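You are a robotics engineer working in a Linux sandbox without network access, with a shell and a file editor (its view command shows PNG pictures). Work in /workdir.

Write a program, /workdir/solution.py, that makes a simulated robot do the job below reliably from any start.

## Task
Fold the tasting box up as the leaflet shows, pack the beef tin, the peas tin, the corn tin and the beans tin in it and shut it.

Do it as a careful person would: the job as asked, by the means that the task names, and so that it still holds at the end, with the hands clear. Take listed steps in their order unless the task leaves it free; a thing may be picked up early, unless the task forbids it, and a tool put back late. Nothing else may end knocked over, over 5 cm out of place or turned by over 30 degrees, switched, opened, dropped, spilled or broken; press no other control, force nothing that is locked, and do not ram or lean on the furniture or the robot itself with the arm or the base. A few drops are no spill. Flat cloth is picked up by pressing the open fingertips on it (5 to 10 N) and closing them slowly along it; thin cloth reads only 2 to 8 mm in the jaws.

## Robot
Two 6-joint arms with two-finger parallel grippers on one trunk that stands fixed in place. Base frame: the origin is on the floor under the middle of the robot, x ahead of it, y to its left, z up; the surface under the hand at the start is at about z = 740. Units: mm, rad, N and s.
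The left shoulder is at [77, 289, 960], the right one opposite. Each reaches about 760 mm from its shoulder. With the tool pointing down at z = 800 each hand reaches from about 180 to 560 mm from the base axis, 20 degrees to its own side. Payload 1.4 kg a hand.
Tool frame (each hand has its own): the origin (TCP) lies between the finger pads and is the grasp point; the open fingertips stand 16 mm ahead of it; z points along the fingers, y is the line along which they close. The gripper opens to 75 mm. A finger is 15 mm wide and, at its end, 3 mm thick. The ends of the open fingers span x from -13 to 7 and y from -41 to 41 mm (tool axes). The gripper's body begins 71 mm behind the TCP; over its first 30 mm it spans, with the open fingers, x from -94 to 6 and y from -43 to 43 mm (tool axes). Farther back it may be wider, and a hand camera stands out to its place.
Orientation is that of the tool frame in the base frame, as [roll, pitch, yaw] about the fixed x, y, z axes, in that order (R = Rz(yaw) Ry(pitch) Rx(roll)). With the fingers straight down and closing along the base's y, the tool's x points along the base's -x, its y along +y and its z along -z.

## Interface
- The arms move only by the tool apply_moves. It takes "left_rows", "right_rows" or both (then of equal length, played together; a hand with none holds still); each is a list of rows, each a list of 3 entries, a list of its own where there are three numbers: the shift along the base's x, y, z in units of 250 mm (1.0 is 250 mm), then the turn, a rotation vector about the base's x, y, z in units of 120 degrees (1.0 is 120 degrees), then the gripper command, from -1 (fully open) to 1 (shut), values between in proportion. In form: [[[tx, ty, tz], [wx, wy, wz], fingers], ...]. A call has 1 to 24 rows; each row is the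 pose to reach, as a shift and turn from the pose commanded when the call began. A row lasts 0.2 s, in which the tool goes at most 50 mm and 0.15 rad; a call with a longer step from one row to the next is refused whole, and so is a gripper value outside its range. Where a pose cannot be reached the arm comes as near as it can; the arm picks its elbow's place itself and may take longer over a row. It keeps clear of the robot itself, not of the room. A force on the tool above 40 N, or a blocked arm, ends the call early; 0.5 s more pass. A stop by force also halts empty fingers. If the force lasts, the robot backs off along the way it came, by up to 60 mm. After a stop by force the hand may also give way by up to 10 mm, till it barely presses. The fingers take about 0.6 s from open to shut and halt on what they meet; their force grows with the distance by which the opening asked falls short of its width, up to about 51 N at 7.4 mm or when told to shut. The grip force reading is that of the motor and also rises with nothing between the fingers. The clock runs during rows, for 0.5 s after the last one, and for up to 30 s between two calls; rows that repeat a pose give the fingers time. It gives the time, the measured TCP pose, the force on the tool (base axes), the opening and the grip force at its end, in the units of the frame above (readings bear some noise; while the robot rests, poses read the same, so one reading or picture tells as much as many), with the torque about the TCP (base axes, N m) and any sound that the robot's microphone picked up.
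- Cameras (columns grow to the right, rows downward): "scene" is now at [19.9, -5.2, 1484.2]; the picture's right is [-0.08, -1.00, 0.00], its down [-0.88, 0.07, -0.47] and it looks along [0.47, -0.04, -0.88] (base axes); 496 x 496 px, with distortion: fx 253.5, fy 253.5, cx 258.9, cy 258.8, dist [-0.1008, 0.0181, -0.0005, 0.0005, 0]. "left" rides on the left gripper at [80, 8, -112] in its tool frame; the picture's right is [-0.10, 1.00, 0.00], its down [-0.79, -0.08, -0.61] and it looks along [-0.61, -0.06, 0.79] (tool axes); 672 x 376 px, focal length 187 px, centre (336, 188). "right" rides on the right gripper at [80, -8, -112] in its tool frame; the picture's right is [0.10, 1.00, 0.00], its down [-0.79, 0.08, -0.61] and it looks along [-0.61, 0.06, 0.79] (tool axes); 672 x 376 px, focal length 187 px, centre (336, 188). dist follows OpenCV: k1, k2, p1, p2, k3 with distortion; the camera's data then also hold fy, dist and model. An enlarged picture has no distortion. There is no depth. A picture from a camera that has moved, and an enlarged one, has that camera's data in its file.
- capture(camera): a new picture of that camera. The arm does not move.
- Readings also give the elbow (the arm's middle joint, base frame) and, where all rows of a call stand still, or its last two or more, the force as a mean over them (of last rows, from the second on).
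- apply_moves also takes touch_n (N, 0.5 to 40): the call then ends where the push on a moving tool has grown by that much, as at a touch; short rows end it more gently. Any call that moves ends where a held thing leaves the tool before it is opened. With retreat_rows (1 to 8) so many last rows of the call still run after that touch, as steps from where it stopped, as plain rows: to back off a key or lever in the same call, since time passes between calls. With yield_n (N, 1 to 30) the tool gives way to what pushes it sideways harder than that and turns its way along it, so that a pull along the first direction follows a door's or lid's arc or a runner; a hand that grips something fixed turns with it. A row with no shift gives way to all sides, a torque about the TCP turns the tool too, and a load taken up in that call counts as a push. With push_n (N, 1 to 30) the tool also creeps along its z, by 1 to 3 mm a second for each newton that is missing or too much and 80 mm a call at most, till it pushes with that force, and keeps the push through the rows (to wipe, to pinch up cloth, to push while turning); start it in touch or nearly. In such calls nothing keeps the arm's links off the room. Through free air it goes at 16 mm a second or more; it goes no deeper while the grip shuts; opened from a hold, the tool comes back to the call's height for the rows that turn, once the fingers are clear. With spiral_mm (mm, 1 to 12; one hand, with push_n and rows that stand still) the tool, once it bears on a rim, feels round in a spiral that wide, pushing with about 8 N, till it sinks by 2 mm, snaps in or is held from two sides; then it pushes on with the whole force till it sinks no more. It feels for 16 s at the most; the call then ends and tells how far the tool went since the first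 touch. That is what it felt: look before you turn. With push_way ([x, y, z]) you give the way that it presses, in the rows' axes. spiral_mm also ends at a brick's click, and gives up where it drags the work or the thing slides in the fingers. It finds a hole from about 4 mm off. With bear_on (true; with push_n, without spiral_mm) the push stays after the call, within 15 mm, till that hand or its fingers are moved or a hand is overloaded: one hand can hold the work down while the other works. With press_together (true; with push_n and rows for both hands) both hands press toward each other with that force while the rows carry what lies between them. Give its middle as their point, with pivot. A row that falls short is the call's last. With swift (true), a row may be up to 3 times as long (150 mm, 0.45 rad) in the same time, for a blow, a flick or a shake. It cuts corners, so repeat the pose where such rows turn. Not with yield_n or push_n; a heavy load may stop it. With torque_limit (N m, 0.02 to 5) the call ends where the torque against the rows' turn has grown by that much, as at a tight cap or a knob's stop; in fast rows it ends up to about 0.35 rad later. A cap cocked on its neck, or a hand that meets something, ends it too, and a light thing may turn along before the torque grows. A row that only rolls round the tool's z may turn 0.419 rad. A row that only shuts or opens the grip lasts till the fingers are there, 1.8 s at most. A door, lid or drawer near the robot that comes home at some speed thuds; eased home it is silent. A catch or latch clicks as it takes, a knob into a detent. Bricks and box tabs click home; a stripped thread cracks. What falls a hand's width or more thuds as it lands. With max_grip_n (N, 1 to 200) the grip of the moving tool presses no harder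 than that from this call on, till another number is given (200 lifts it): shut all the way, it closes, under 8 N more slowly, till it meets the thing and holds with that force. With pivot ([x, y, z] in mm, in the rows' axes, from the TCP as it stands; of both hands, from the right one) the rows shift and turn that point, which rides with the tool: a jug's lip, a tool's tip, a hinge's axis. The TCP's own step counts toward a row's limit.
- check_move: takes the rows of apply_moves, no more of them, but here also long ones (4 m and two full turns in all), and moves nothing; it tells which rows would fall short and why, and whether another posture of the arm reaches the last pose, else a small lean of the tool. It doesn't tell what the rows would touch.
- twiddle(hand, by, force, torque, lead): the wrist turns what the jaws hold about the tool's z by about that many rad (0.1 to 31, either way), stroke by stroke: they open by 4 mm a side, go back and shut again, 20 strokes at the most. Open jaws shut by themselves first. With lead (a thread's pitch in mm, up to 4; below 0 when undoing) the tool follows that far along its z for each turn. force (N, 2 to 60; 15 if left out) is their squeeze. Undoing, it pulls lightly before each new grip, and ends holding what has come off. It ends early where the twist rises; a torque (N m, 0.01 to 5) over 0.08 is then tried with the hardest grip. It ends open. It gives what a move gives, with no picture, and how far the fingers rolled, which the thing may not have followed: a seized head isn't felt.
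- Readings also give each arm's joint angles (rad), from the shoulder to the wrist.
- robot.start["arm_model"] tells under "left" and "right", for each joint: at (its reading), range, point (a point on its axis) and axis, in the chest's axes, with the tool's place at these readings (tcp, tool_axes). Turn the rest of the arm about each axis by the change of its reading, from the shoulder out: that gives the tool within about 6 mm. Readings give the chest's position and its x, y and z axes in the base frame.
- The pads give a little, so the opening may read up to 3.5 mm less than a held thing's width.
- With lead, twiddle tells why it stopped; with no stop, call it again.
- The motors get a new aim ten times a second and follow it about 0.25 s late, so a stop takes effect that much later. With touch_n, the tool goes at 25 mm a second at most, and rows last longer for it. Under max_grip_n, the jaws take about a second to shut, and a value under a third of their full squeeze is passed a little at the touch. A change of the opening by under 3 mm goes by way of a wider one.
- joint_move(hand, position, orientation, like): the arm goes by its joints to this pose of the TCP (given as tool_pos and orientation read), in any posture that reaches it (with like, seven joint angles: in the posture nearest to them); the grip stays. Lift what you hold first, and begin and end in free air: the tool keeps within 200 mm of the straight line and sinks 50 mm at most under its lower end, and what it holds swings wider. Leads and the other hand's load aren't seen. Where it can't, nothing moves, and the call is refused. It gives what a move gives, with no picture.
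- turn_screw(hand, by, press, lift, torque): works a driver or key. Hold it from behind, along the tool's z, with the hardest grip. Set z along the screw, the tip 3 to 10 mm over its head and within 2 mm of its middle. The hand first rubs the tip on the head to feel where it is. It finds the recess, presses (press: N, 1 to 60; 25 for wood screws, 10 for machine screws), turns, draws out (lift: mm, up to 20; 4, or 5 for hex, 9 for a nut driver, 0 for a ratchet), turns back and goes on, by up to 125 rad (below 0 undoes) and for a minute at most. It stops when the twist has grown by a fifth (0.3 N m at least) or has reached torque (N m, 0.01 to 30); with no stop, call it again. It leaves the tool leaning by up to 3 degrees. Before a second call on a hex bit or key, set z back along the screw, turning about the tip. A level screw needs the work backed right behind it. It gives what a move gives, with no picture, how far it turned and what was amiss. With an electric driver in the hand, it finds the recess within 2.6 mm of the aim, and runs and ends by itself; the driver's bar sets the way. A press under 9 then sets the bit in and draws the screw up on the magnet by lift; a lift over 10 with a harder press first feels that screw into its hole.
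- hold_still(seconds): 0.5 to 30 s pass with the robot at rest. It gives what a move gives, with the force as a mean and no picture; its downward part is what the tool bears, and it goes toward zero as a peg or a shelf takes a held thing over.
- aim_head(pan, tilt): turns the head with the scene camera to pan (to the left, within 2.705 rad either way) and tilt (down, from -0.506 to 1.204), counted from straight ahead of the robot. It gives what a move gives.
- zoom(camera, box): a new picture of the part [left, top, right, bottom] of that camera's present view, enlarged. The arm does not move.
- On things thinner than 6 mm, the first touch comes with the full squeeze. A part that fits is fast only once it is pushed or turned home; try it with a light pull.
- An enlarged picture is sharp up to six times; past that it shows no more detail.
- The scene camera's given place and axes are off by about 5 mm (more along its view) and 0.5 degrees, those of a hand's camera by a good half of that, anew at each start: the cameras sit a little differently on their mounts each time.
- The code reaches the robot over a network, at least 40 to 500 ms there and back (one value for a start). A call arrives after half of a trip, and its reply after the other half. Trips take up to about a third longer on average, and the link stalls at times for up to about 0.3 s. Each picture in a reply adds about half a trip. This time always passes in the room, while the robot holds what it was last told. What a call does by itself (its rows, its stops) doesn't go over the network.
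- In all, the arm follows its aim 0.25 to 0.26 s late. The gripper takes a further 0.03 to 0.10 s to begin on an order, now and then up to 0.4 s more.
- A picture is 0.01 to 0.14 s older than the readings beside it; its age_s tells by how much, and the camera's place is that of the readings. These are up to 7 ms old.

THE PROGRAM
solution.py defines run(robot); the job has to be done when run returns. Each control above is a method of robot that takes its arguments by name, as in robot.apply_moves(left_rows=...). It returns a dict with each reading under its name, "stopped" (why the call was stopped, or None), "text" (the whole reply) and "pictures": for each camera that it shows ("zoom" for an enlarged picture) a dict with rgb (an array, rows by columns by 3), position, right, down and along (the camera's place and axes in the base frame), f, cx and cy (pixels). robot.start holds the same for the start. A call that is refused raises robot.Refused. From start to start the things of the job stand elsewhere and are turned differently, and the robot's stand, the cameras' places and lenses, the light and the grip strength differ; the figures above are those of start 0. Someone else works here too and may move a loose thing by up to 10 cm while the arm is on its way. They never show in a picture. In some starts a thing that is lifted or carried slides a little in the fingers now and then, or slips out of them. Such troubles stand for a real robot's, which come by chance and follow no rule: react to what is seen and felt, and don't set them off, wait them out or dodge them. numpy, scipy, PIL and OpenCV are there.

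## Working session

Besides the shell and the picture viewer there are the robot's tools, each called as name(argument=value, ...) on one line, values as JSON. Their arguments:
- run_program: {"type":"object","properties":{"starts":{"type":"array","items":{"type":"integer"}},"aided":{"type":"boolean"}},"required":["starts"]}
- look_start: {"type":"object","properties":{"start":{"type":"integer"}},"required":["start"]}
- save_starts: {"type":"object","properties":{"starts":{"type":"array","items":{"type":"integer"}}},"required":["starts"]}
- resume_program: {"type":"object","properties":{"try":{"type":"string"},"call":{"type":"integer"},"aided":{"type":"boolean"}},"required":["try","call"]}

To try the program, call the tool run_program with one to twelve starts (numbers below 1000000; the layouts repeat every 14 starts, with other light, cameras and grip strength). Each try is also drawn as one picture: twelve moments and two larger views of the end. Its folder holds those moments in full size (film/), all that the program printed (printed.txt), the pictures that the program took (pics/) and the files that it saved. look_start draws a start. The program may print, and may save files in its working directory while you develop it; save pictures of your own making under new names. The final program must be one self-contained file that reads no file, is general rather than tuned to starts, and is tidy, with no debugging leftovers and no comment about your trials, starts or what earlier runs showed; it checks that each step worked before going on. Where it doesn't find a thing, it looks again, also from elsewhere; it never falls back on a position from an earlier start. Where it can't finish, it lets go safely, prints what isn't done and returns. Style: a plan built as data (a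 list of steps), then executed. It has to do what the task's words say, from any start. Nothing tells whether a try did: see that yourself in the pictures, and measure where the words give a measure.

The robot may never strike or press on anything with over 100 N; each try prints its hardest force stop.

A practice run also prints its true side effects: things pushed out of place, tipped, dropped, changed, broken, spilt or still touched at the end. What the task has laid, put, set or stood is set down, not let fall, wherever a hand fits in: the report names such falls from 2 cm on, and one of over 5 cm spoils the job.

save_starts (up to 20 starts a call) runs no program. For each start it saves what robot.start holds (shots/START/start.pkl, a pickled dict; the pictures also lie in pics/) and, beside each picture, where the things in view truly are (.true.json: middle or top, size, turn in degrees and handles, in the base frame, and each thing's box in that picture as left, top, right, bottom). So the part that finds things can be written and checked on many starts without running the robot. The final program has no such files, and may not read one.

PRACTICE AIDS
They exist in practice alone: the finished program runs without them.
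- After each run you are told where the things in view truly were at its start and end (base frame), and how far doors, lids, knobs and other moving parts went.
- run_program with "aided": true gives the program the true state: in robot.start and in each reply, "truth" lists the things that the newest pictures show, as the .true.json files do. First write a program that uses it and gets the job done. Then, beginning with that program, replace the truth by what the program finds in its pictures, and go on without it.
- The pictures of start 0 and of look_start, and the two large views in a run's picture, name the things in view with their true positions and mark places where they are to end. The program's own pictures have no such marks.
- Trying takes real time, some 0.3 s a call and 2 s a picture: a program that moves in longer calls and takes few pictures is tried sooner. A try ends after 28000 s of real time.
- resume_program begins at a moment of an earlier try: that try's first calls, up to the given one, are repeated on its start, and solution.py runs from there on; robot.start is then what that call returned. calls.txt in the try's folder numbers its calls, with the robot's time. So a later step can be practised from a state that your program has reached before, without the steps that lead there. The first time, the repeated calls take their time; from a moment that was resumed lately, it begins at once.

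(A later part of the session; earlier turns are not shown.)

```bash
cd /workdir; cat src/a_geometry.py; cat src/b_motion.py
```

```text
"""Fold the tasting box, pack the four tins in it and shut it.

Lengths are in mm and angles in degrees unless a name or comment says otherwise.
Box frame: u to the right, v from the front wall to the lid, w up from the table,
with the origin under the middle of the box's floor. Moves are written for the
right hand and mirrored in u for the left.
"""
from collections import namedtuple

import cv2
import numpy as np
from scipy.optimize import least_squares
from scipy.spatial.transform import Rotation, Slerp

HANDS = ("left", "right")
SIGN = {"left": -1, "right": 1}
OTHER = {"left": "right", "right": "left"}
TABLE = 740.0
UP = np.array([0.0, 0.0, 1.0])


class Hitch(Exception):
    """An action did not go as meant; the hands withdraw and the step is looked at again."""


# ---------------------------------------------------------------- geometry

def sin(angle):
    return np.sin(np.radians(angle))


def cos(angle):
    return np.cos(np.radians(angle))


def norm(vector):
    return float(np.linalg.norm(vector))


def unit(vector):
    return np.asarray(vector, float) / norm(vector)


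def spin(axis, radians):
    """Rotation matrix about a unit axis."""
    x, y, z = axis
    k = np.array([[0, -z, y], [z, 0, -x], [-y, x, 0]])
    return np.eye(3) + np.sin(radians) * k + (1 - np.cos(radians)) * k @ k


def yawed(angle):
    return spin(UP, np.radians(angle))


def rotvec(matrix):
    return Rotation.from_matrix(matrix).as_rotvec()


def matrix_of(vector):
    return Rotation.from_rotvec(vector).as_matrix()


def tool_axes(along, spine):
    """Tool axes with z along the fingers and x, the camera's side, as near `spine` as can be."""
    z = unit(along)
    x = unit(spine - z * np.dot(spine, z))
    return np.column_stack([x, np.cross(z, x), z])


def pointing(lean=0, tilt=0):
    """Fingers down, turned by `lean` toward the box's middle and by `tilt` toward +v."""
    return np.array([-sin(lean), cos(lean) * sin(tilt), -cos(lean) * cos(tilt)])


def compass(angle):
    """A level direction in the box frame: 0 is +v, 180 is -v and 270 is +u."""
    return np.array([-sin(angle), cos(angle), 0.0])


NEAR, OUTWARD = compass(180), compass(270)


class Way(namedtuple("Way", "point axes gap finger", defaults=(0.0, 0))):
    """A pose of a hand in the base frame, with the jaws `gap` apart. `point` is the tip of
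    the finger on the tool's +y or -y side (finger 1 or -1), or the middle between the tips."""

    @property
    def tip(self):
        return self.point - self.axes[:, 1] * self.finger * self.gap / 2

    def moved(self, shift):
        return self._replace(point=self.point + shift)

    def raised(self, height):
        return self.moved(UP * height)

    def backed(self, distance):
        return self.moved(-distance * self.axes[:, 2])

    def opened(self, gap):
        return Way(self.tip, self.axes, gap)


# ---------------------------------------------------------------- the box and the tins

CARD = 3.0
Panel = namedtuple("Panel", "parent crease outward outline")


def mirrored(half):
    return half + [(-u, v) for u, v in half[::-1]]


def blank_panels():
    """Each panel of the flat blank: its parent, a point on its crease, the way it
    lies from there and its outline, anticlockwise."""
    panels = {
        "floor": Panel(None, (0, 0), (0, 1), mirrored([(86.5, -74), (86.5, 74)])),
        "front wall": Panel("floor", (0, -74), (0, -1), mirrored([(87, -121), (87, -74)])),
        "wall top": Panel("front wall", (0, -121), (0, -1), mirrored([(83, -127.6), (83, -121)])),
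        "inner wall": Panel("wall top", (0, -127.6), (0, -1),
                            mirrored([(62, -173.5), (80, -171.5), (83, -127.6)])),
        "back wall": Panel("floor", (0, 74), (0, 1), mirrored([(86, 74), (86, 121)])),
        "lid": Panel("back wall", (0, 121), (0, 1), mirrored([(82, 121), (82, 257)])),
        "tuck": Panel("lid", (0, 257), (0, 1), mirrored([(76, 257), (65, 296)])),
    }
    for hand, s in SIGN.items():
        side = hand + " side"
        for name, parent, (u, v), (du, dv), outline in (
            ("side", "floor", (86.5, 0), (1, 0), [(86.5, -71), (133.5, -71), (133.5, 71), (86.5, 71)]),
            ("front ear", side, (110, -70.7), (0, -1),
             [(89, -129.5), (121, -129.5), (131.5, -110), (131.5, -70.7), (89, -70.7)]),
            ("back ear", side, (110, 70.7), (0, 1),
             [(89, 70.7), (131.5, 70.7), (131.5, 104.5), (121, 124), (89, 124)]),
            ("wing", "lid", (82, 190), (1, 0),
             [(82, 126), (89, 126), (97, 130), (105, 139), (113, 152), (120, 167), (120, 236), (82, 250)]),
        ):
            panels[f"{hand} {name}"] = Panel(parent, (s * u, v), (s * du, dv),
                                             [(s * a, b) for a, b in outline][::s])
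    return panels


PANELS = blank_panels()
TRAY = {"front wall": 90, "wall top": 90, "inner wall": 90,
        **{f"{hand} {part}": 90 for hand in HANDS for part in ("side", "front ear")}}
SHUT = {"back wall": 89, "lid": 91, "tuck": 88}
BLANK_OUTLINE = np.array(mirrored([
    (30, -171.5), (32, -174.5), (62, -174.5), (64, -171.5), (80, -171.5), (83, -122), (87, -122),
    (89, -129.5), (121, -129.5), (131.5, -110), (131.5, -71), (133.5, -71), (133.5, 71), (131.5, 71),
    (131.5, 104.5), (121, 124), (89, 124), (89, 126), (97, 130), (105, 139), (113, 152), (120, 167),
    (120, 236), (82, 250), (82, 257), (76, 257), (65, 296)]))


class Box:
    """Where the box lies (yaw 0: its lid away from the robot) and how far each crease is folded."""

    def __init__(self, x, y, yaw, angles=None):
        self.pose = np.array([x, y, yaw], float)
        self.angles = dict(angles or dict.fromkeys(list(PANELS)[1:], 0.0))
        self.origin = np.array([x, y, TABLE])
        self.axes = yawed(yaw - 90)

    def __getitem__(self, crease):
        return self.angles[crease]

    def vector(self, hand, vector):
        return self.axes @ np.multiply(vector, (SIGN[hand], 1, 1))

    def local(self, hand, point):
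        return self.axes.T @ (point - self.origin) * (SIGN[hand], 1, 1)

    def way(self, hand, point, along, spine, gap=0.0, finger=None):
        """A Way from box coordinates; `finger` is the direction in which the working finger lies."""
        axes = tool_axes(self.vector(hand, along), self.vector(hand, spine))
        side = 0 if finger is None else int(np.sign(axes[:, 1] @ self.vector(hand, finger)))
        return Way(self.origin + self.vector(hand, point), axes, gap, side)

    def slabs(self):
        """Each panel's outline in the base frame, on its lower and on its upper face."""
        frames, slabs = {None: (self.axes, self.origin)}, {}
        for name, (parent, crease, (du, dv), outline) in PANELS.items():
            fold = spin((dv, -du, 0), np.radians(self.angles.get(name, 0)))
            hinge = np.array([*crease, CARD / 2])
            axes, origin = frames[parent]
            axes, origin = frames[name] = axes @ fold, origin + axes @ (hinge - fold @ hinge)
            lower = origin + np.array(outline) @ axes[:, :2].T
            slabs[name] = np.array([lower, lower + CARD * axes[:, 2]])
        return slabs


def on_lid(wall, lid, along, off=0):
    """(v, w) of a point `along` the lid from its crease and `off` its inner face."""
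    slope = wall + lid
    return (74 + 47 * cos(wall) + along * cos(slope) - off * sin(slope),
            CARD / 2 + 47 * sin(wall) + along * sin(slope) + off * cos(slope))


TIN = np.array([66.0, 52.0, 20.0])
TIN_TOP, TIN_LABEL = np.array([64.0, 50.0, 20.0]), np.array([54.0, 32.0, 20.0])
TIN_CORNERS = np.array([(a, b, c) for c in (-1, 1) for a, b in ((-1, -1), (1, -1), (1, 1), (-1, 1))]) / 2
# Colours as (log red/green, log blue/green), counted from the white table top.
TIN_COLOURS = {"beef tin": (0.75, -0.05), "peas tin": (-0.42, -0.33),
               "corn tin": (0.19, -0.95), "beans tin": (-0.35, 0.38)}
CARD_COLOUR = np.array([0.16, -0.26])
Tin = namedtuple("Tin", "centre axes")


# ---------------------------------------------------------------- the arms

JOINTS = [0, 1, 3, 4, 5, 6]
LEAST_ELBOW = 0.6  # rad; a straighter arm swings off its path
TIP = 16.0
STROKE = 75.0
FULL_GRIP = 200
DOWN = [0, 0, -1]


class Arm:
    """One arm's kinematics. `offsets` (rad), `shift` and `stretch` turn its joint readings into its
    true pose, and `mount` is how its camera truly sits (shift and rotation vector in the tool frame)."""

    def __init__(self, model, chest):
        self.rest = np.array(model["at"])[JOINTS]
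        self.limits = np.array(model["range"])[JOINTS].T + [[0.07], [-0.07]]
        self.limits[0, 2] = LEAST_ELBOW
        self.points = np.array(model["point"])[JOINTS] + chest
        self.directions = [unit(axis) for axis in np.array(model["axis"])[JOINTS]]
        self.axes = Rotation.from_matrix(np.transpose(model["tool_axes"])).as_matrix()
        self.tip = np.array(model["tcp"]) + chest + TIP * self.axes[:, 2]
        self.adopt(np.zeros(16))

    def adopt(self, errors):
        self.offsets, self.shift, self.stretch, self.mount = np.split(errors, [6, 9, 10])

    def forward(self, joints, aside=0.0):
        """Place, axes and Jacobian of the point `aside` from the tip along the tool's y."""
        turn, shift, points, directions = np.eye(3), np.zeros(3), [], []
        for point, direction, angle in zip(self.points, self.directions, joints - self.rest):
            points.append(turn @ point + shift)
            directions.append(turn @ direction)
            step = spin(directions[-1], angle)
            turn, shift = step @ turn, points[-1] + step @ (shift - points[-1])
        tip = turn @ (self.tip + aside * self.axes[:, 1]) + shift
        jacobian = np.vstack([np.cross(directions, tip - np.array(points)).T, np.transpose(directions)])
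        return tip, turn @ self.axes, jacobian

    def truly(self, joints, aside=0.0):
        tip, axes, jacobian = self.forward(joints + self.offsets, aside)
        return tip + self.shift + self.stretch * (tip - (400, 0, TABLE)), axes, jacobian

    def inverse(self, way, joints):
        """Joint readings that bring the way's point there, with the tool turned off the way's
        axes by no more than the reach demands; also what is left of the distance and turn."""
        weights = np.array([1, 1, 1, 20, 20, 20])
        for _ in range(60):
            point, axes, jacobian = self.truly(joints, way.finger * way.gap / 2)
            error = np.r_[way.point - point, rotvec(way.axes @ axes.T)] * weights
            jacobian = jacobian * weights[:, None]
            for _ in range(2):
                step = np.linalg.solve(jacobian.T @ jacobian + 10 * np.eye(6), jacobian.T @ error)
                jacobian[:, np.where(step < 0, joints <= self.limits[0], joints >= self.limits[1])] = 0
            if norm(step) < 2e-4:
                break
            joints = np.clip(joints + step * min(1, 0.3 / np.abs(step).max()), *self.limits)
        return joints, norm(error)

    def posture(self, way):
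        seeds = [np.array([0.6, 0.7, 1.6, 0.6, 1.57, roll]) for roll in (-1.2, 1.2)]
        return min((self.inverse(way, seed) for seed in seeds), key=lambda found: found[1])

    def reachable(self, way):
        """The way itself, or the same point with the least turned tool that gets there."""
        joints, _ = self.posture(way)
        return Way(*self.truly(joints)[:2], way.gap), joints

    def corrected(self, way, joints, sign):
        """A read pose as it truly is (sign 1), or a true pose as it will read (sign -1)."""
        pair = self.forward(joints), self.truly(joints)
        (tip0, axes0, _), (tip1, axes1, _) = pair[::sign]
        return Way(way.tip + tip1 - tip0, axes1 @ axes0.T @ way.axes, way.gap)


class Hands:
    """Moves the fingertips along Ways and keeps track of what each arm was last told."""

    def __init__(self, robot):
        self.robot, self.reply, self.heard = robot, robot.start, []
        chest = np.array(robot.start["chest position"])
        self.arms = {hand: Arm(robot.start["arm_model"][hand], chest) for hand in HANDS}
        self.told, self.aim = {}, {}
        for hand in HANDS:
            self.rebase(hand, min(STROKE, self.reply[hand + "_opening"]))

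    def call(self, control, **arguments):
        try:
            reply = getattr(self.robot, control)(**arguments)
        except self.robot.Refused as refusal:
            raise Hitch(f"{control} was refused: {refusal}") from refusal
        if "left_tool_pos" in reply:
            self.reply = reply
        if reply.get("heard"):
            self.heard.append(reply["heard"])
        return reply

    def joints(self, hand):
        return np.array(self.reply[hand + "_joint angles"])[JOINTS]

    def reading(self, hand):
        axes = Rotation.from_euler("xyz", self.reply[hand + "_orientation"]).as_matrix()
        return Way(self.reply[hand + "_tool_pos"] + TIP * axes[:, 2], axes, self.reply[hand + "_opening"])

    def actual(self, hand):
        return self.arms[hand].corrected(self.reading(hand), self.joints(hand), 1)

    def fingertip(self, hand, way):
        """Where the way's working finger, or the middle between the tips, has got to."""
        now = self.actual(hand)
        return now.point + now.axes[:, 1] * way.finger * now.gap / 2

    def lag(self, hand):
        return self.actual(hand).point - self.aim[hand].point

    def rebase(self, hand, gap=None):
        """Count further moves from where the hand is, after a call that moved its command."""
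        gap = self.aim[hand].gap if gap is None else gap
        self.told[hand] = self.reading(hand).opened(gap)
        self.aim[hand] = self.actual(hand).opened(gap)

    def anchor(self, hand):
        """In free air: give the arm its aim anew, as an absolute pose."""
        told = self.told[hand]
        try:
            self.call("joint_move", hand=hand, position=told.backed(TIP).point.tolist(),
                      orientation=Rotation.from_matrix(told.axes).as_euler("xyz").tolist())
        except Hitch:
            aim = self.aim[hand]
            self.rebase(hand)
            self.go(hand, aim, rest=1)

    def rows(self, hand, ways, step):
        """The ways cut into rows, each as a pair: the true pose and the pose to tell the arm."""
        arm, rows = self.arms[hand], []
        start, joints = self.aim[hand], arm.posture(self.aim[hand])[0]
        for way in ways:
            end, end_joints = arm.reachable(way)
            turns = [start.axes, end.axes]
            if norm(rotvec(end.axes @ start.axes.T)) > 1:
                turns[1:1] = [arm.truly(q)[1] for q in np.linspace(joints, end_joints, 13)[1:-1]]
            sweep = max(norm(rotvec(b @ a.T)) for a, b in zip(turns, turns[1:])) * (len(turns) - 1)
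            count = max(1, int(np.ceil(max(norm(end.point - start.point) / step, sweep / 0.12) - 1e-3)))
            turning = Slerp(np.linspace(0, 1, len(turns)), Rotation.from_matrix(turns))
            for share in np.linspace(0, 1, count + 1)[1:]:
                row = Way(start.point + share * (end.point - start.point), turning(share).as_matrix(),
                          start.gap + share * (end.gap - start.gap))
                joints, _ = arm.inverse(row, joints)
                row = Way(*arm.truly(joints)[:2], row.gap)
                rows.append((row, arm.corrected(row, joints, -1)))
            start = end
        return rows

    def row_of(self, hand, told):
        start = self.told[hand]
        return [((told.backed(TIP).point - start.backed(TIP).point) / 250).tolist(),
                (rotvec(told.axes @ start.axes.T) / np.radians(120)).tolist(),
                float(np.clip(1 - 2 * told.gap / STROKE, -1, 1))]

    def in_reach(self, hand, ways):
        arm = self.arms[hand]
        rows = [self.row_of(hand, arm.corrected(*arm.reachable(way), -1)) for way in ways]
        return hand + " hand would fall short" not in self.call("check_move", **{hand + "_rows": rows})

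    def go(self, hand, ways, **options):
        self.move({hand: [ways] if isinstance(ways, Way) else ways}, **options)

    def move(self, ways, step=36, rest=0, slack=35, carrying=False, **options):
        """Take each hand through its ways, `step` a row, and stand for `rest` rows at the end.
        A hand that ends more than `slack` off its aim has been held up."""
        rows = {hand: self.rows(hand, path, step) for hand, path in ways.items()}
        count = max(map(len, rows.values())) + rest
        rows = {hand: part + part[-1:] * (count - len(part)) for hand, part in rows.items()}
        for first in range(0, count, 24):
            parts = {hand: part[first:first + 24] for hand, part in rows.items()}
            stop = self.call("apply_moves", **options, **{
                hand + "_rows": [self.row_of(hand, told) for _, told in part] for hand, part in parts.items()
            })["stopped"]
            for hand, part in parts.items():
                self.aim[hand], self.told[hand] = part[-1]
            if not stop and all(norm(self.lag(hand)) < slack for hand in ways):
                continue
            for hand in ways:
                self.rebase(hand)
            if carrying or "held thing left" not in (stop or ""):
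                raise Hitch(stop or "a hand did not get where it was sent")
            reached = first + int(stop.split("row ")[1].split()[0]) - 1
            remaining = {hand: [aim for aim, _ in part[reached:]] for hand, part in rows.items()}
            return self.move(remaining, step=min(40, 1.3 * step), slack=slack, **options)

    def settle(self, hand, way, sag=(0, 0, 0), **options):
        """Go to the way and make up for the sag; gives the shift of the aim that this took."""
        shift = np.array(sag, float)
        for attempt in range(3):
            self.go(hand, way.moved(shift), rest=1, **options)
            miss = way.point - self.fingertip(hand, way)
            if np.abs(miss).max() < 1.5 or attempt == 2:
                return shift
            shift = shift + 0.8 * miss

    def approach(self, hand, way, clearance=150, **options):
        """Cross at `clearance` over the table and come straight down to the way."""
        height, here = TABLE + clearance, self.aim[hand]
        above = [pose.raised(height - pose.point[2]) for pose in (here, way) if pose.point[2] < height - 10]
        self.go(hand, above + [way], rest=1, **options)

    def press(self, hand, force, **options):
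        """Creep down from just above something till the fingers push on it and sink no more."""
        for _ in range(4):
            height = self.reading(hand).point[2]
            self.go(hand, self.aim[hand], rest=3 if force > 10 else 8, slack=90, push_n=force, push_way=DOWN, **options)
            self.rebase(hand)
            if force > 10 or height - self.reading(hand).point[2] < 5:
                return

    def grip(self, hand, gap, force=FULL_GRIP):
        self.go(hand, self.aim[hand].opened(gap), rest=3, max_grip_n=force)

    def lift(self, hand, height):
        self.go(hand, self.aim[hand].raised(height))
        self.anchor(hand)

    def park(self, hands=HANDS):
        """Up and out to the sides, where the arms hide nothing from the head."""
        ways = {}
        for hand in hands:
            here = self.aim[hand]
            home = Way(np.array([250, -SIGN[hand] * 430, TABLE + 180]), tool_axes(DOWN, (-1, 0, 0)), here.gap)
            if norm(here.point - home.point) > 5:
                ways[hand] = [here.raised(max(0, TABLE + 140 - here.point[2])), home]
        if ways:
            self.move(ways, max_grip_n=FULL_GRIP)
        for hand in ways:
            self.anchor(hand)
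```

```bash
cd /workdir; cat src/f_pack.py src/g_plan.py
```

```text
# ---------------------------------------------------------------- packing

SLOT_U, BACK_ROW, FRONT_ROW = 37.5, 37.0, -23.0
GRIP_DEPTH = 11.0


def in_tray(job, name):
    u, v, _ = job.box.local("right", job.tins[name].centre)
    return abs(u) < 85 and abs(v) < 72


def extent(job, name, hand="right"):
    """Least and greatest (u, v) of a tin."""
    tin = job.tins[name]
    corners = np.array([job.box.local(hand, corner) for corner in tin.centre + (TIN_CORNERS * TIN) @ tin.axes.T])
    return corners.min(axis=0)[:2], corners.max(axis=0)[:2]


def packed(job, name):
    """Whether the tin lies in a quarter of the tray, clear of where the wings and the tuck flap go."""
    low, high = extent(job, name)
    return (in_tray(job, name) and low[0] > -76 and high[0] < 76 and low[1] > -57 and np.all(high - low < (73, 61))
            and (low[0] > -2 or high[0] < 2) and (low[1] > 2 or high[1] < 10))


def free_slot(job, hand, name):
    """(u, v) for the next tin on that hand's side, keeping clear of those already in,
    and the v at which to lower it, so that the fingers miss the back ear."""
    others = [extent(job, other, hand) for other in job.tins if other != name and in_tray(job, other)]
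    same_side = [(low[1], high[1]) for low, high in others if low[0] + high[0] > 0]
    behind = [front for front, back in same_side if front + back > 10]
    v = np.clip(min(behind) - 34, FRONT_ROW - 6, FRONT_ROW + 1) if behind else BACK_ROW
    beside = [high[0] for low, high in others if low[0] + high[0] < 0 and abs(low[1] + high[1] - 2 * v) < 90]
    return np.clip(max(beside, default=-10) + 40, SLOT_U, SLOT_U + 3), v, v if same_side else v - 8


def grasp_of(job, hand, tin, gap):
    """Fingers down on either side of the tin, in the easier of the two ways round."""
    arm = job.hands.arms[hand]
    ways = [Way(tin.centre + UP * (TIN[2] / 2 - GRIP_DEPTH), tool_axes(DOWN, sign * tin.axes[:, 0]), gap)
            for sign in (1, -1)]
    return min(ways, key=lambda way: 10 * arm.posture(way)[1] + abs(arm.posture(way)[0][5]))


def tin_in_hand(job, hand, name):
    """How the tin sits between the fingers: its middle and its axes in the tool frame."""
    picture, tool = job.eyes.capture(hand), job.hands.actual(hand)

    def seat(values):
        return Tin(np.array([values[0], 0, values[1] + TIN[2] / 2 - GRIP_DEPTH]),
                   spin((0, 1, 0), np.radians(values[2])) @ np.diag([1, -1, -1]))

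    def in_room(values):
        return Tin(tool.point + tool.axes @ seat(values).centre, tool.axes @ seat(values).axes)

    tin, quality = fit_tin(picture, name, in_room, np.zeros(3), np.diag([1, 0.7, 1.5]))
    if quality < 0.4 or not 45 < tool.gap < 58:
        raise Hitch(f"the {name} is not seen between the fingers")
    return Tin(tool.axes.T @ (tin.centre - tool.point), tool.axes.T @ tin.axes)


def put_down(hands, hand, way, gap):
    """Lower what the hand holds till it bears, and let go unless it bears well above `way`."""
    hands.go(hand, way.raised(9), step=10, rest=1, carrying=True)
    hands.press(hand, 4, carrying=True)
    if hands.actual(hand).point[2] > way.point[2] + 7:
        raise Hitch("the tin has come down on something")
    hands.grip(hand, gap)
    hands.go(hand, hands.aim[hand].raised(70), step=20)


def pack_tin(job, name):
    hands, box = job.hands, job.box
    hand = "left" if box.local("right", job.tins[name].centre)[0] < 0 else "right"
    gap = 62 if in_tray(job, name) else STROKE
    grasp = grasp_of(job, hand, job.tins[name], gap)
    hands.approach(hand, grasp.raised(55), clearance=110)
    seen = job.tin_in(job.eyes.capture(hand), name)
    if seen is None or norm(seen.centre - job.tins[name].centre) > 25:
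        raise Hitch(f"the {name} is not where it was")
    grasp = grasp_of(job, hand, seen, gap)
    sag = hands.settle(hand, grasp.raised(22), step=15)
    hands.go(hand, grasp.moved(sag), step=8, rest=1)
    hands.grip(hand, 0)
    u, v, entry = free_slot(job, hand, name)
    try:
        carried = grasp.opened(0)
        beside = [] if in_tray(job, name) else [box.way(hand, (150, entry, 38), pointing(), OUTWARD)]
        path = [carried.raised(29), *beside]
        over = box.way(hand, (u, entry, 72), pointing(), OUTWARD)
        hands.go(hand, [*path, path[-1].raised(33), over], step=25, rest=1, carrying=True)
        seat = tin_in_hand(job, hand, name)

        def holding(v, w):
            level = box.way(hand, (u, v, w + TIN[2] / 2), pointing(), OUTWARD)
            axes = level.axes @ np.diag([1, -1, -1]) @ seat.axes.T
            return Way(level.point - axes @ seat.centre, axes)

        placing = hands.settle(hand, holding(entry, 56), step=10, carrying=True)
        hands.go(hand, holding(entry, 30).moved(placing), step=10, carrying=True)
        placing = hands.settle(hand, holding(entry, 28), sag=placing, step=10, carrying=True) * (1, 1, 0)
        hands.go(hand, holding(entry, 16).moved(placing), step=10, carrying=True)
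        put_down(hands, hand, holding(v, CARD).moved(placing), 57)
        job.tins[name] = Tin(box.origin + box.vector(hand, (u, v, CARD + TIN[2] / 2)), box.axes)
    except Hitch:
        if hands.aim[hand].gap == 0 and hands.reading(hand).gap > 40:
            here = hands.aim[hand]
            hands.go(hand, [here.raised(max(0, TABLE + 80 - here.point[2])), carried.raised(70), carried.raised(25)])
            put_down(hands, hand, carried.raised(15), gap)
        raise


# ---------------------------------------------------------------- shutting

def shut_lid(job):
    """Draw the lid over by a fingertip on the tuck flap, push the flap in behind the front wall
    while the other hand keeps the box from sliding, and press the lid home."""
    hands, hand, helper = job.hands, "right", "left"
    wall, lid, tuck = job.box["back wall"], job.box["lid"], job.box["tuck"]

    def on_tuck(slope, fold, gap=40, radius=20, off=3, u=10, lean=22):
        upright = min(90, max(wall, slope - lid))
        v, w = on_lid(upright, slope - upright, 136)
        way = slope + fold
        point = u, v + radius * cos(way) + off * sin(way), w + radius * sin(way) - off * cos(way)
        return job.box.way(hand, point, pointing(lean, 20), OUTWARD, gap, finger=(0, -1, 0))

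    def backstop(u, v, w):
        return job.box.way(helper, (u, v, w), pointing(20, 5), OUTWARD)

    def on_top(tilt, v, w):
        return job.box.way(hand, (10, v, w), pointing(22, tilt), OUTWARD, 40, finger=(0, 1, 0))

    start = wall + lid
    behind = on_tuck(start, tuck, 0, 12, 32, lean=28)
    hands.approach(hand, behind.backed(70), clearance=230)
    sag = hands.settle(hand, behind) * (0, 0, 1)
    hands.go(hand, on_tuck(start + 4, tuck, 0, 14, 12, lean=28).moved(sag), step=8, rest=1)
    for slope in (50, 65, 80, 95, 110, 125, 140, 152):
        if slope > start + 8:
            hands.go(hand, on_tuck(slope, tuck + 10, np.clip(slope - 65, 0, 40)).moved(sag), step=10, rest=1)
        if slope > start + 8 and slope in (110, 152):
            seen = job.see_box({"back wall": 90, "lid": slope - 90})
            if seen["back wall"] + seen["lid"] < slope - 28:
                raise Hitch("the lid has slipped off the finger")

    hands.go(helper, [backstop(150, 92, 110).opened(0), backstop(40, 92, 40), backstop(0, 92, 14)], rest=1)
    hands.settle(helper, backstop(0, 86, 10), step=5)
    hands.press(helper, 15, bear_on=True)
    job.see_box()

    extra = np.zeros(3)
    for slope, fold, tries in ((156, 72, 1), (157, 88, 2), (158, 107, 4), (164, 107, 3), (168, 101, 2)):
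        way = on_tuck(slope, fold, radius=24, u=6)
        for _ in range(tries):
            hands.go(hand, way.moved(extra), step=5, rest=1, slack=60)
            _, v, w = job.box.axes.T @ (way.point - hands.fingertip(hand, way))
            if max(abs(v), abs(w)) < 1.5:
                break
            push = np.clip(1.6 * v, -8, 8)
            extra = extra + job.box.axes @ (0, push, np.clip(0.8 * w, -8, 8) + 0.35 * push)
    hands.go(hand, hands.aim[hand].moved(0.7 * hands.lag(hand)), step=5, rest=1)

    here = hands.aim[helper]
    hands.go(helper, [here.moved(job.box.vector(helper, step)) for step in ((0, 12, 20), (60, 25, 90))])
    hands.park([helper])
    job.see_box({"lid": 82})
    for stage in ((10, -28, 63), (0, -28, 63), (-10, -27, 62), (-20, -24, 60), (-22, -22, 54)):
        hands.go(hand, on_top(*stage), step=4, rest=1)
    for w in (50, 47, 44, 41, 38):
        hands.go(hand, on_top(-22, -22, w), step=4, rest=1)
        if hands.fingertip(hand, on_top(-22, -22, w))[2] < TABLE + 49:
            break
    hands.go(hand, hands.aim[hand].raised(25), step=4)


# ---------------------------------------------------------------- the plan

# act(job, *arguments) does the step and done(job) tells whether it holds. `shape` names the
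# creases that it moves, with the angles at which they should come to rest; `place` gives
# the x at which the box has to lie for it; `tins` are the tins to look at afterwards, and
# `aside` asks for a look from the side as well. The steps in `needs` have to hold at each try.
Step = namedtuple("Step", "name act arguments done shape place tins tries aside needs",
                  defaults=({}, None, (), 4, False, ()))


def blank_place(job):
    """The ears on the table, and the front flap far enough from the robot's body."""
    return max(436, job.edge + 155)


def tray_place(job):
    """Near enough to reach behind the lid."""
    return max(324, job.edge + 64)


def within(**limits):
    return lambda job: all(low <= job.box[name.replace("_", " ")] <= high for name, (low, high) in limits.items())


def fold_step(name, act, hand, crease, rest, low, high, place, also=(), flap=None):
    crease = f"{hand} {crease}"
    return Step(name.format(hand), act, (hand, flap) if flap else (hand,), within(**{crease: (low, high)}),
                {crease: rest, **{f"{hand} {other}": angle for other, angle in also}}, place)


PLAN = [
    Step("take the bearings of the hands", take_bearings, (), lambda job: job.notes.get("views used", 0) >= 8),
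    *[fold_step("fold up the {} side", fold_flap, hand, "side", 85, 77, 115, blank_place,
                (("front ear", -15), ("back ear", -15)), SIDE) for hand in HANDS[::-1]],
    *[step for hand in HANDS[::-1] for step in (
        fold_step("fold in the {} front ear", fold_front_ear, hand, "front ear", 67, 55, 130, blank_place,
                  (("side", 80),)),
        fold_step("fold in the {} back ear", fold_back_ear, hand, "back ear", 92, 84, 130, blank_place,
                  (("side", 78),)))],
    Step("raise the front wall", raise_front, (), within(front_wall=(32, 100)), {"front wall": 43}, blank_place),
    Step("roll the inner wall down into its slots", roll_front, (), lambda job: bool(job.locked),
         {"front wall": 58, "wall top": 40, "inner wall": 30}, blank_place, aside=True,
         needs=("raise the front wall",)),
    *[fold_step("fold the lid's {} wing", fold_flap, hand, "wing", 94, 87, 120, tray_place, (), WING) for hand in HANDS[::-1]],
    Step("raise the back wall", raise_back, (), within(back_wall=(22, 100)), {"back wall": 31}, tray_place),
    Step("fold the tuck flap", fold_tuck, (), within(tuck=(54, 110)), {"back wall": 28, "tuck": 65}, tray_place,
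         needs=("raise the back wall",)),
    *[Step("pack the " + name, pack_tin, (name,), lambda job, name=name: packed(job, name), {}, tray_place, (name,), 6)
      for name in TIN_COLOURS],
    Step("shut the lid", shut_lid, (), lambda job: job.box["back wall"] + job.box["lid"] > 175, SHUT, tray_place,
         aside=True, needs=("fold the tuck flap",)),
]


def withdraw(job):
    """Ease off whatever the fingers touch or pinch, and park both hands."""
    hands = job.hands
    for groups in ([HANDS], [["right"], ["left"]], [["left"], ["right"]]):
        try:
            for hand in HANDS[::-1]:
                if hands.aim[hand].gap < 1 < hands.reading(hand).gap:
                    hands.grip(hand, 30)
                here = hands.aim[hand]
                if here.point[2] < TABLE + 100:
                    hands.go(hand, here.backed(25).raised(TABLE + 80 - here.point[2]), slack=90)
            for group in groups:
                hands.park(group)
            return
        except Hitch as hitch:
            print("while withdrawing:", hitch)


def make_ready(job, step):
    """See that the tins are out of the way and in reach, and that the box lies where the step needs it."""
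    def astray():
        return np.any(np.abs(job.box.pose - (step.place(job), 0, 0)) > (16, 28, 8))

    if astray() or step.tins or not job.tins:
        job.see_tins([name for name in TIN_COLOURS if name not in job.tins or not in_tray(job, name)])
    for _ in range(10):
        if tin_errands(job):
            move_tin_aside(job)
        elif astray():
            slide_box(job, step.place(job) - 4)
        else:
            return
    raise Hitch("the box and the tins will not stay where they are slid")


def perform(job, step):
    for _ in range(step.tries):
        if job.tins and step.done(job):
            return True
        if not all(perform(job, earlier) for earlier in PLAN if earlier.name in step.needs):
            return False
        try:
            if step.place:
                make_ready(job, step)
            step.act(job, *step.arguments)
        except Hitch as hitch:
            print(f"{step.name}: {hitch}")
        withdraw(job)
        try:
            job.see_box(step.shape, [job.side_view()] if step.aside else [])
            job.see_tins(step.tins)
        except Hitch as hitch:
            print(f"{step.name}: {hitch}")
        if step.done(job):
            return True
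    return False


def run(robot):
    job = Job(robot)
    for index, step in enumerate(PLAN):
        if not perform(job, step):
            print("Not done:", "; ".join(later.name for later in PLAN[index:]))
            return
    print("The box is folded, packed and shut.")
```

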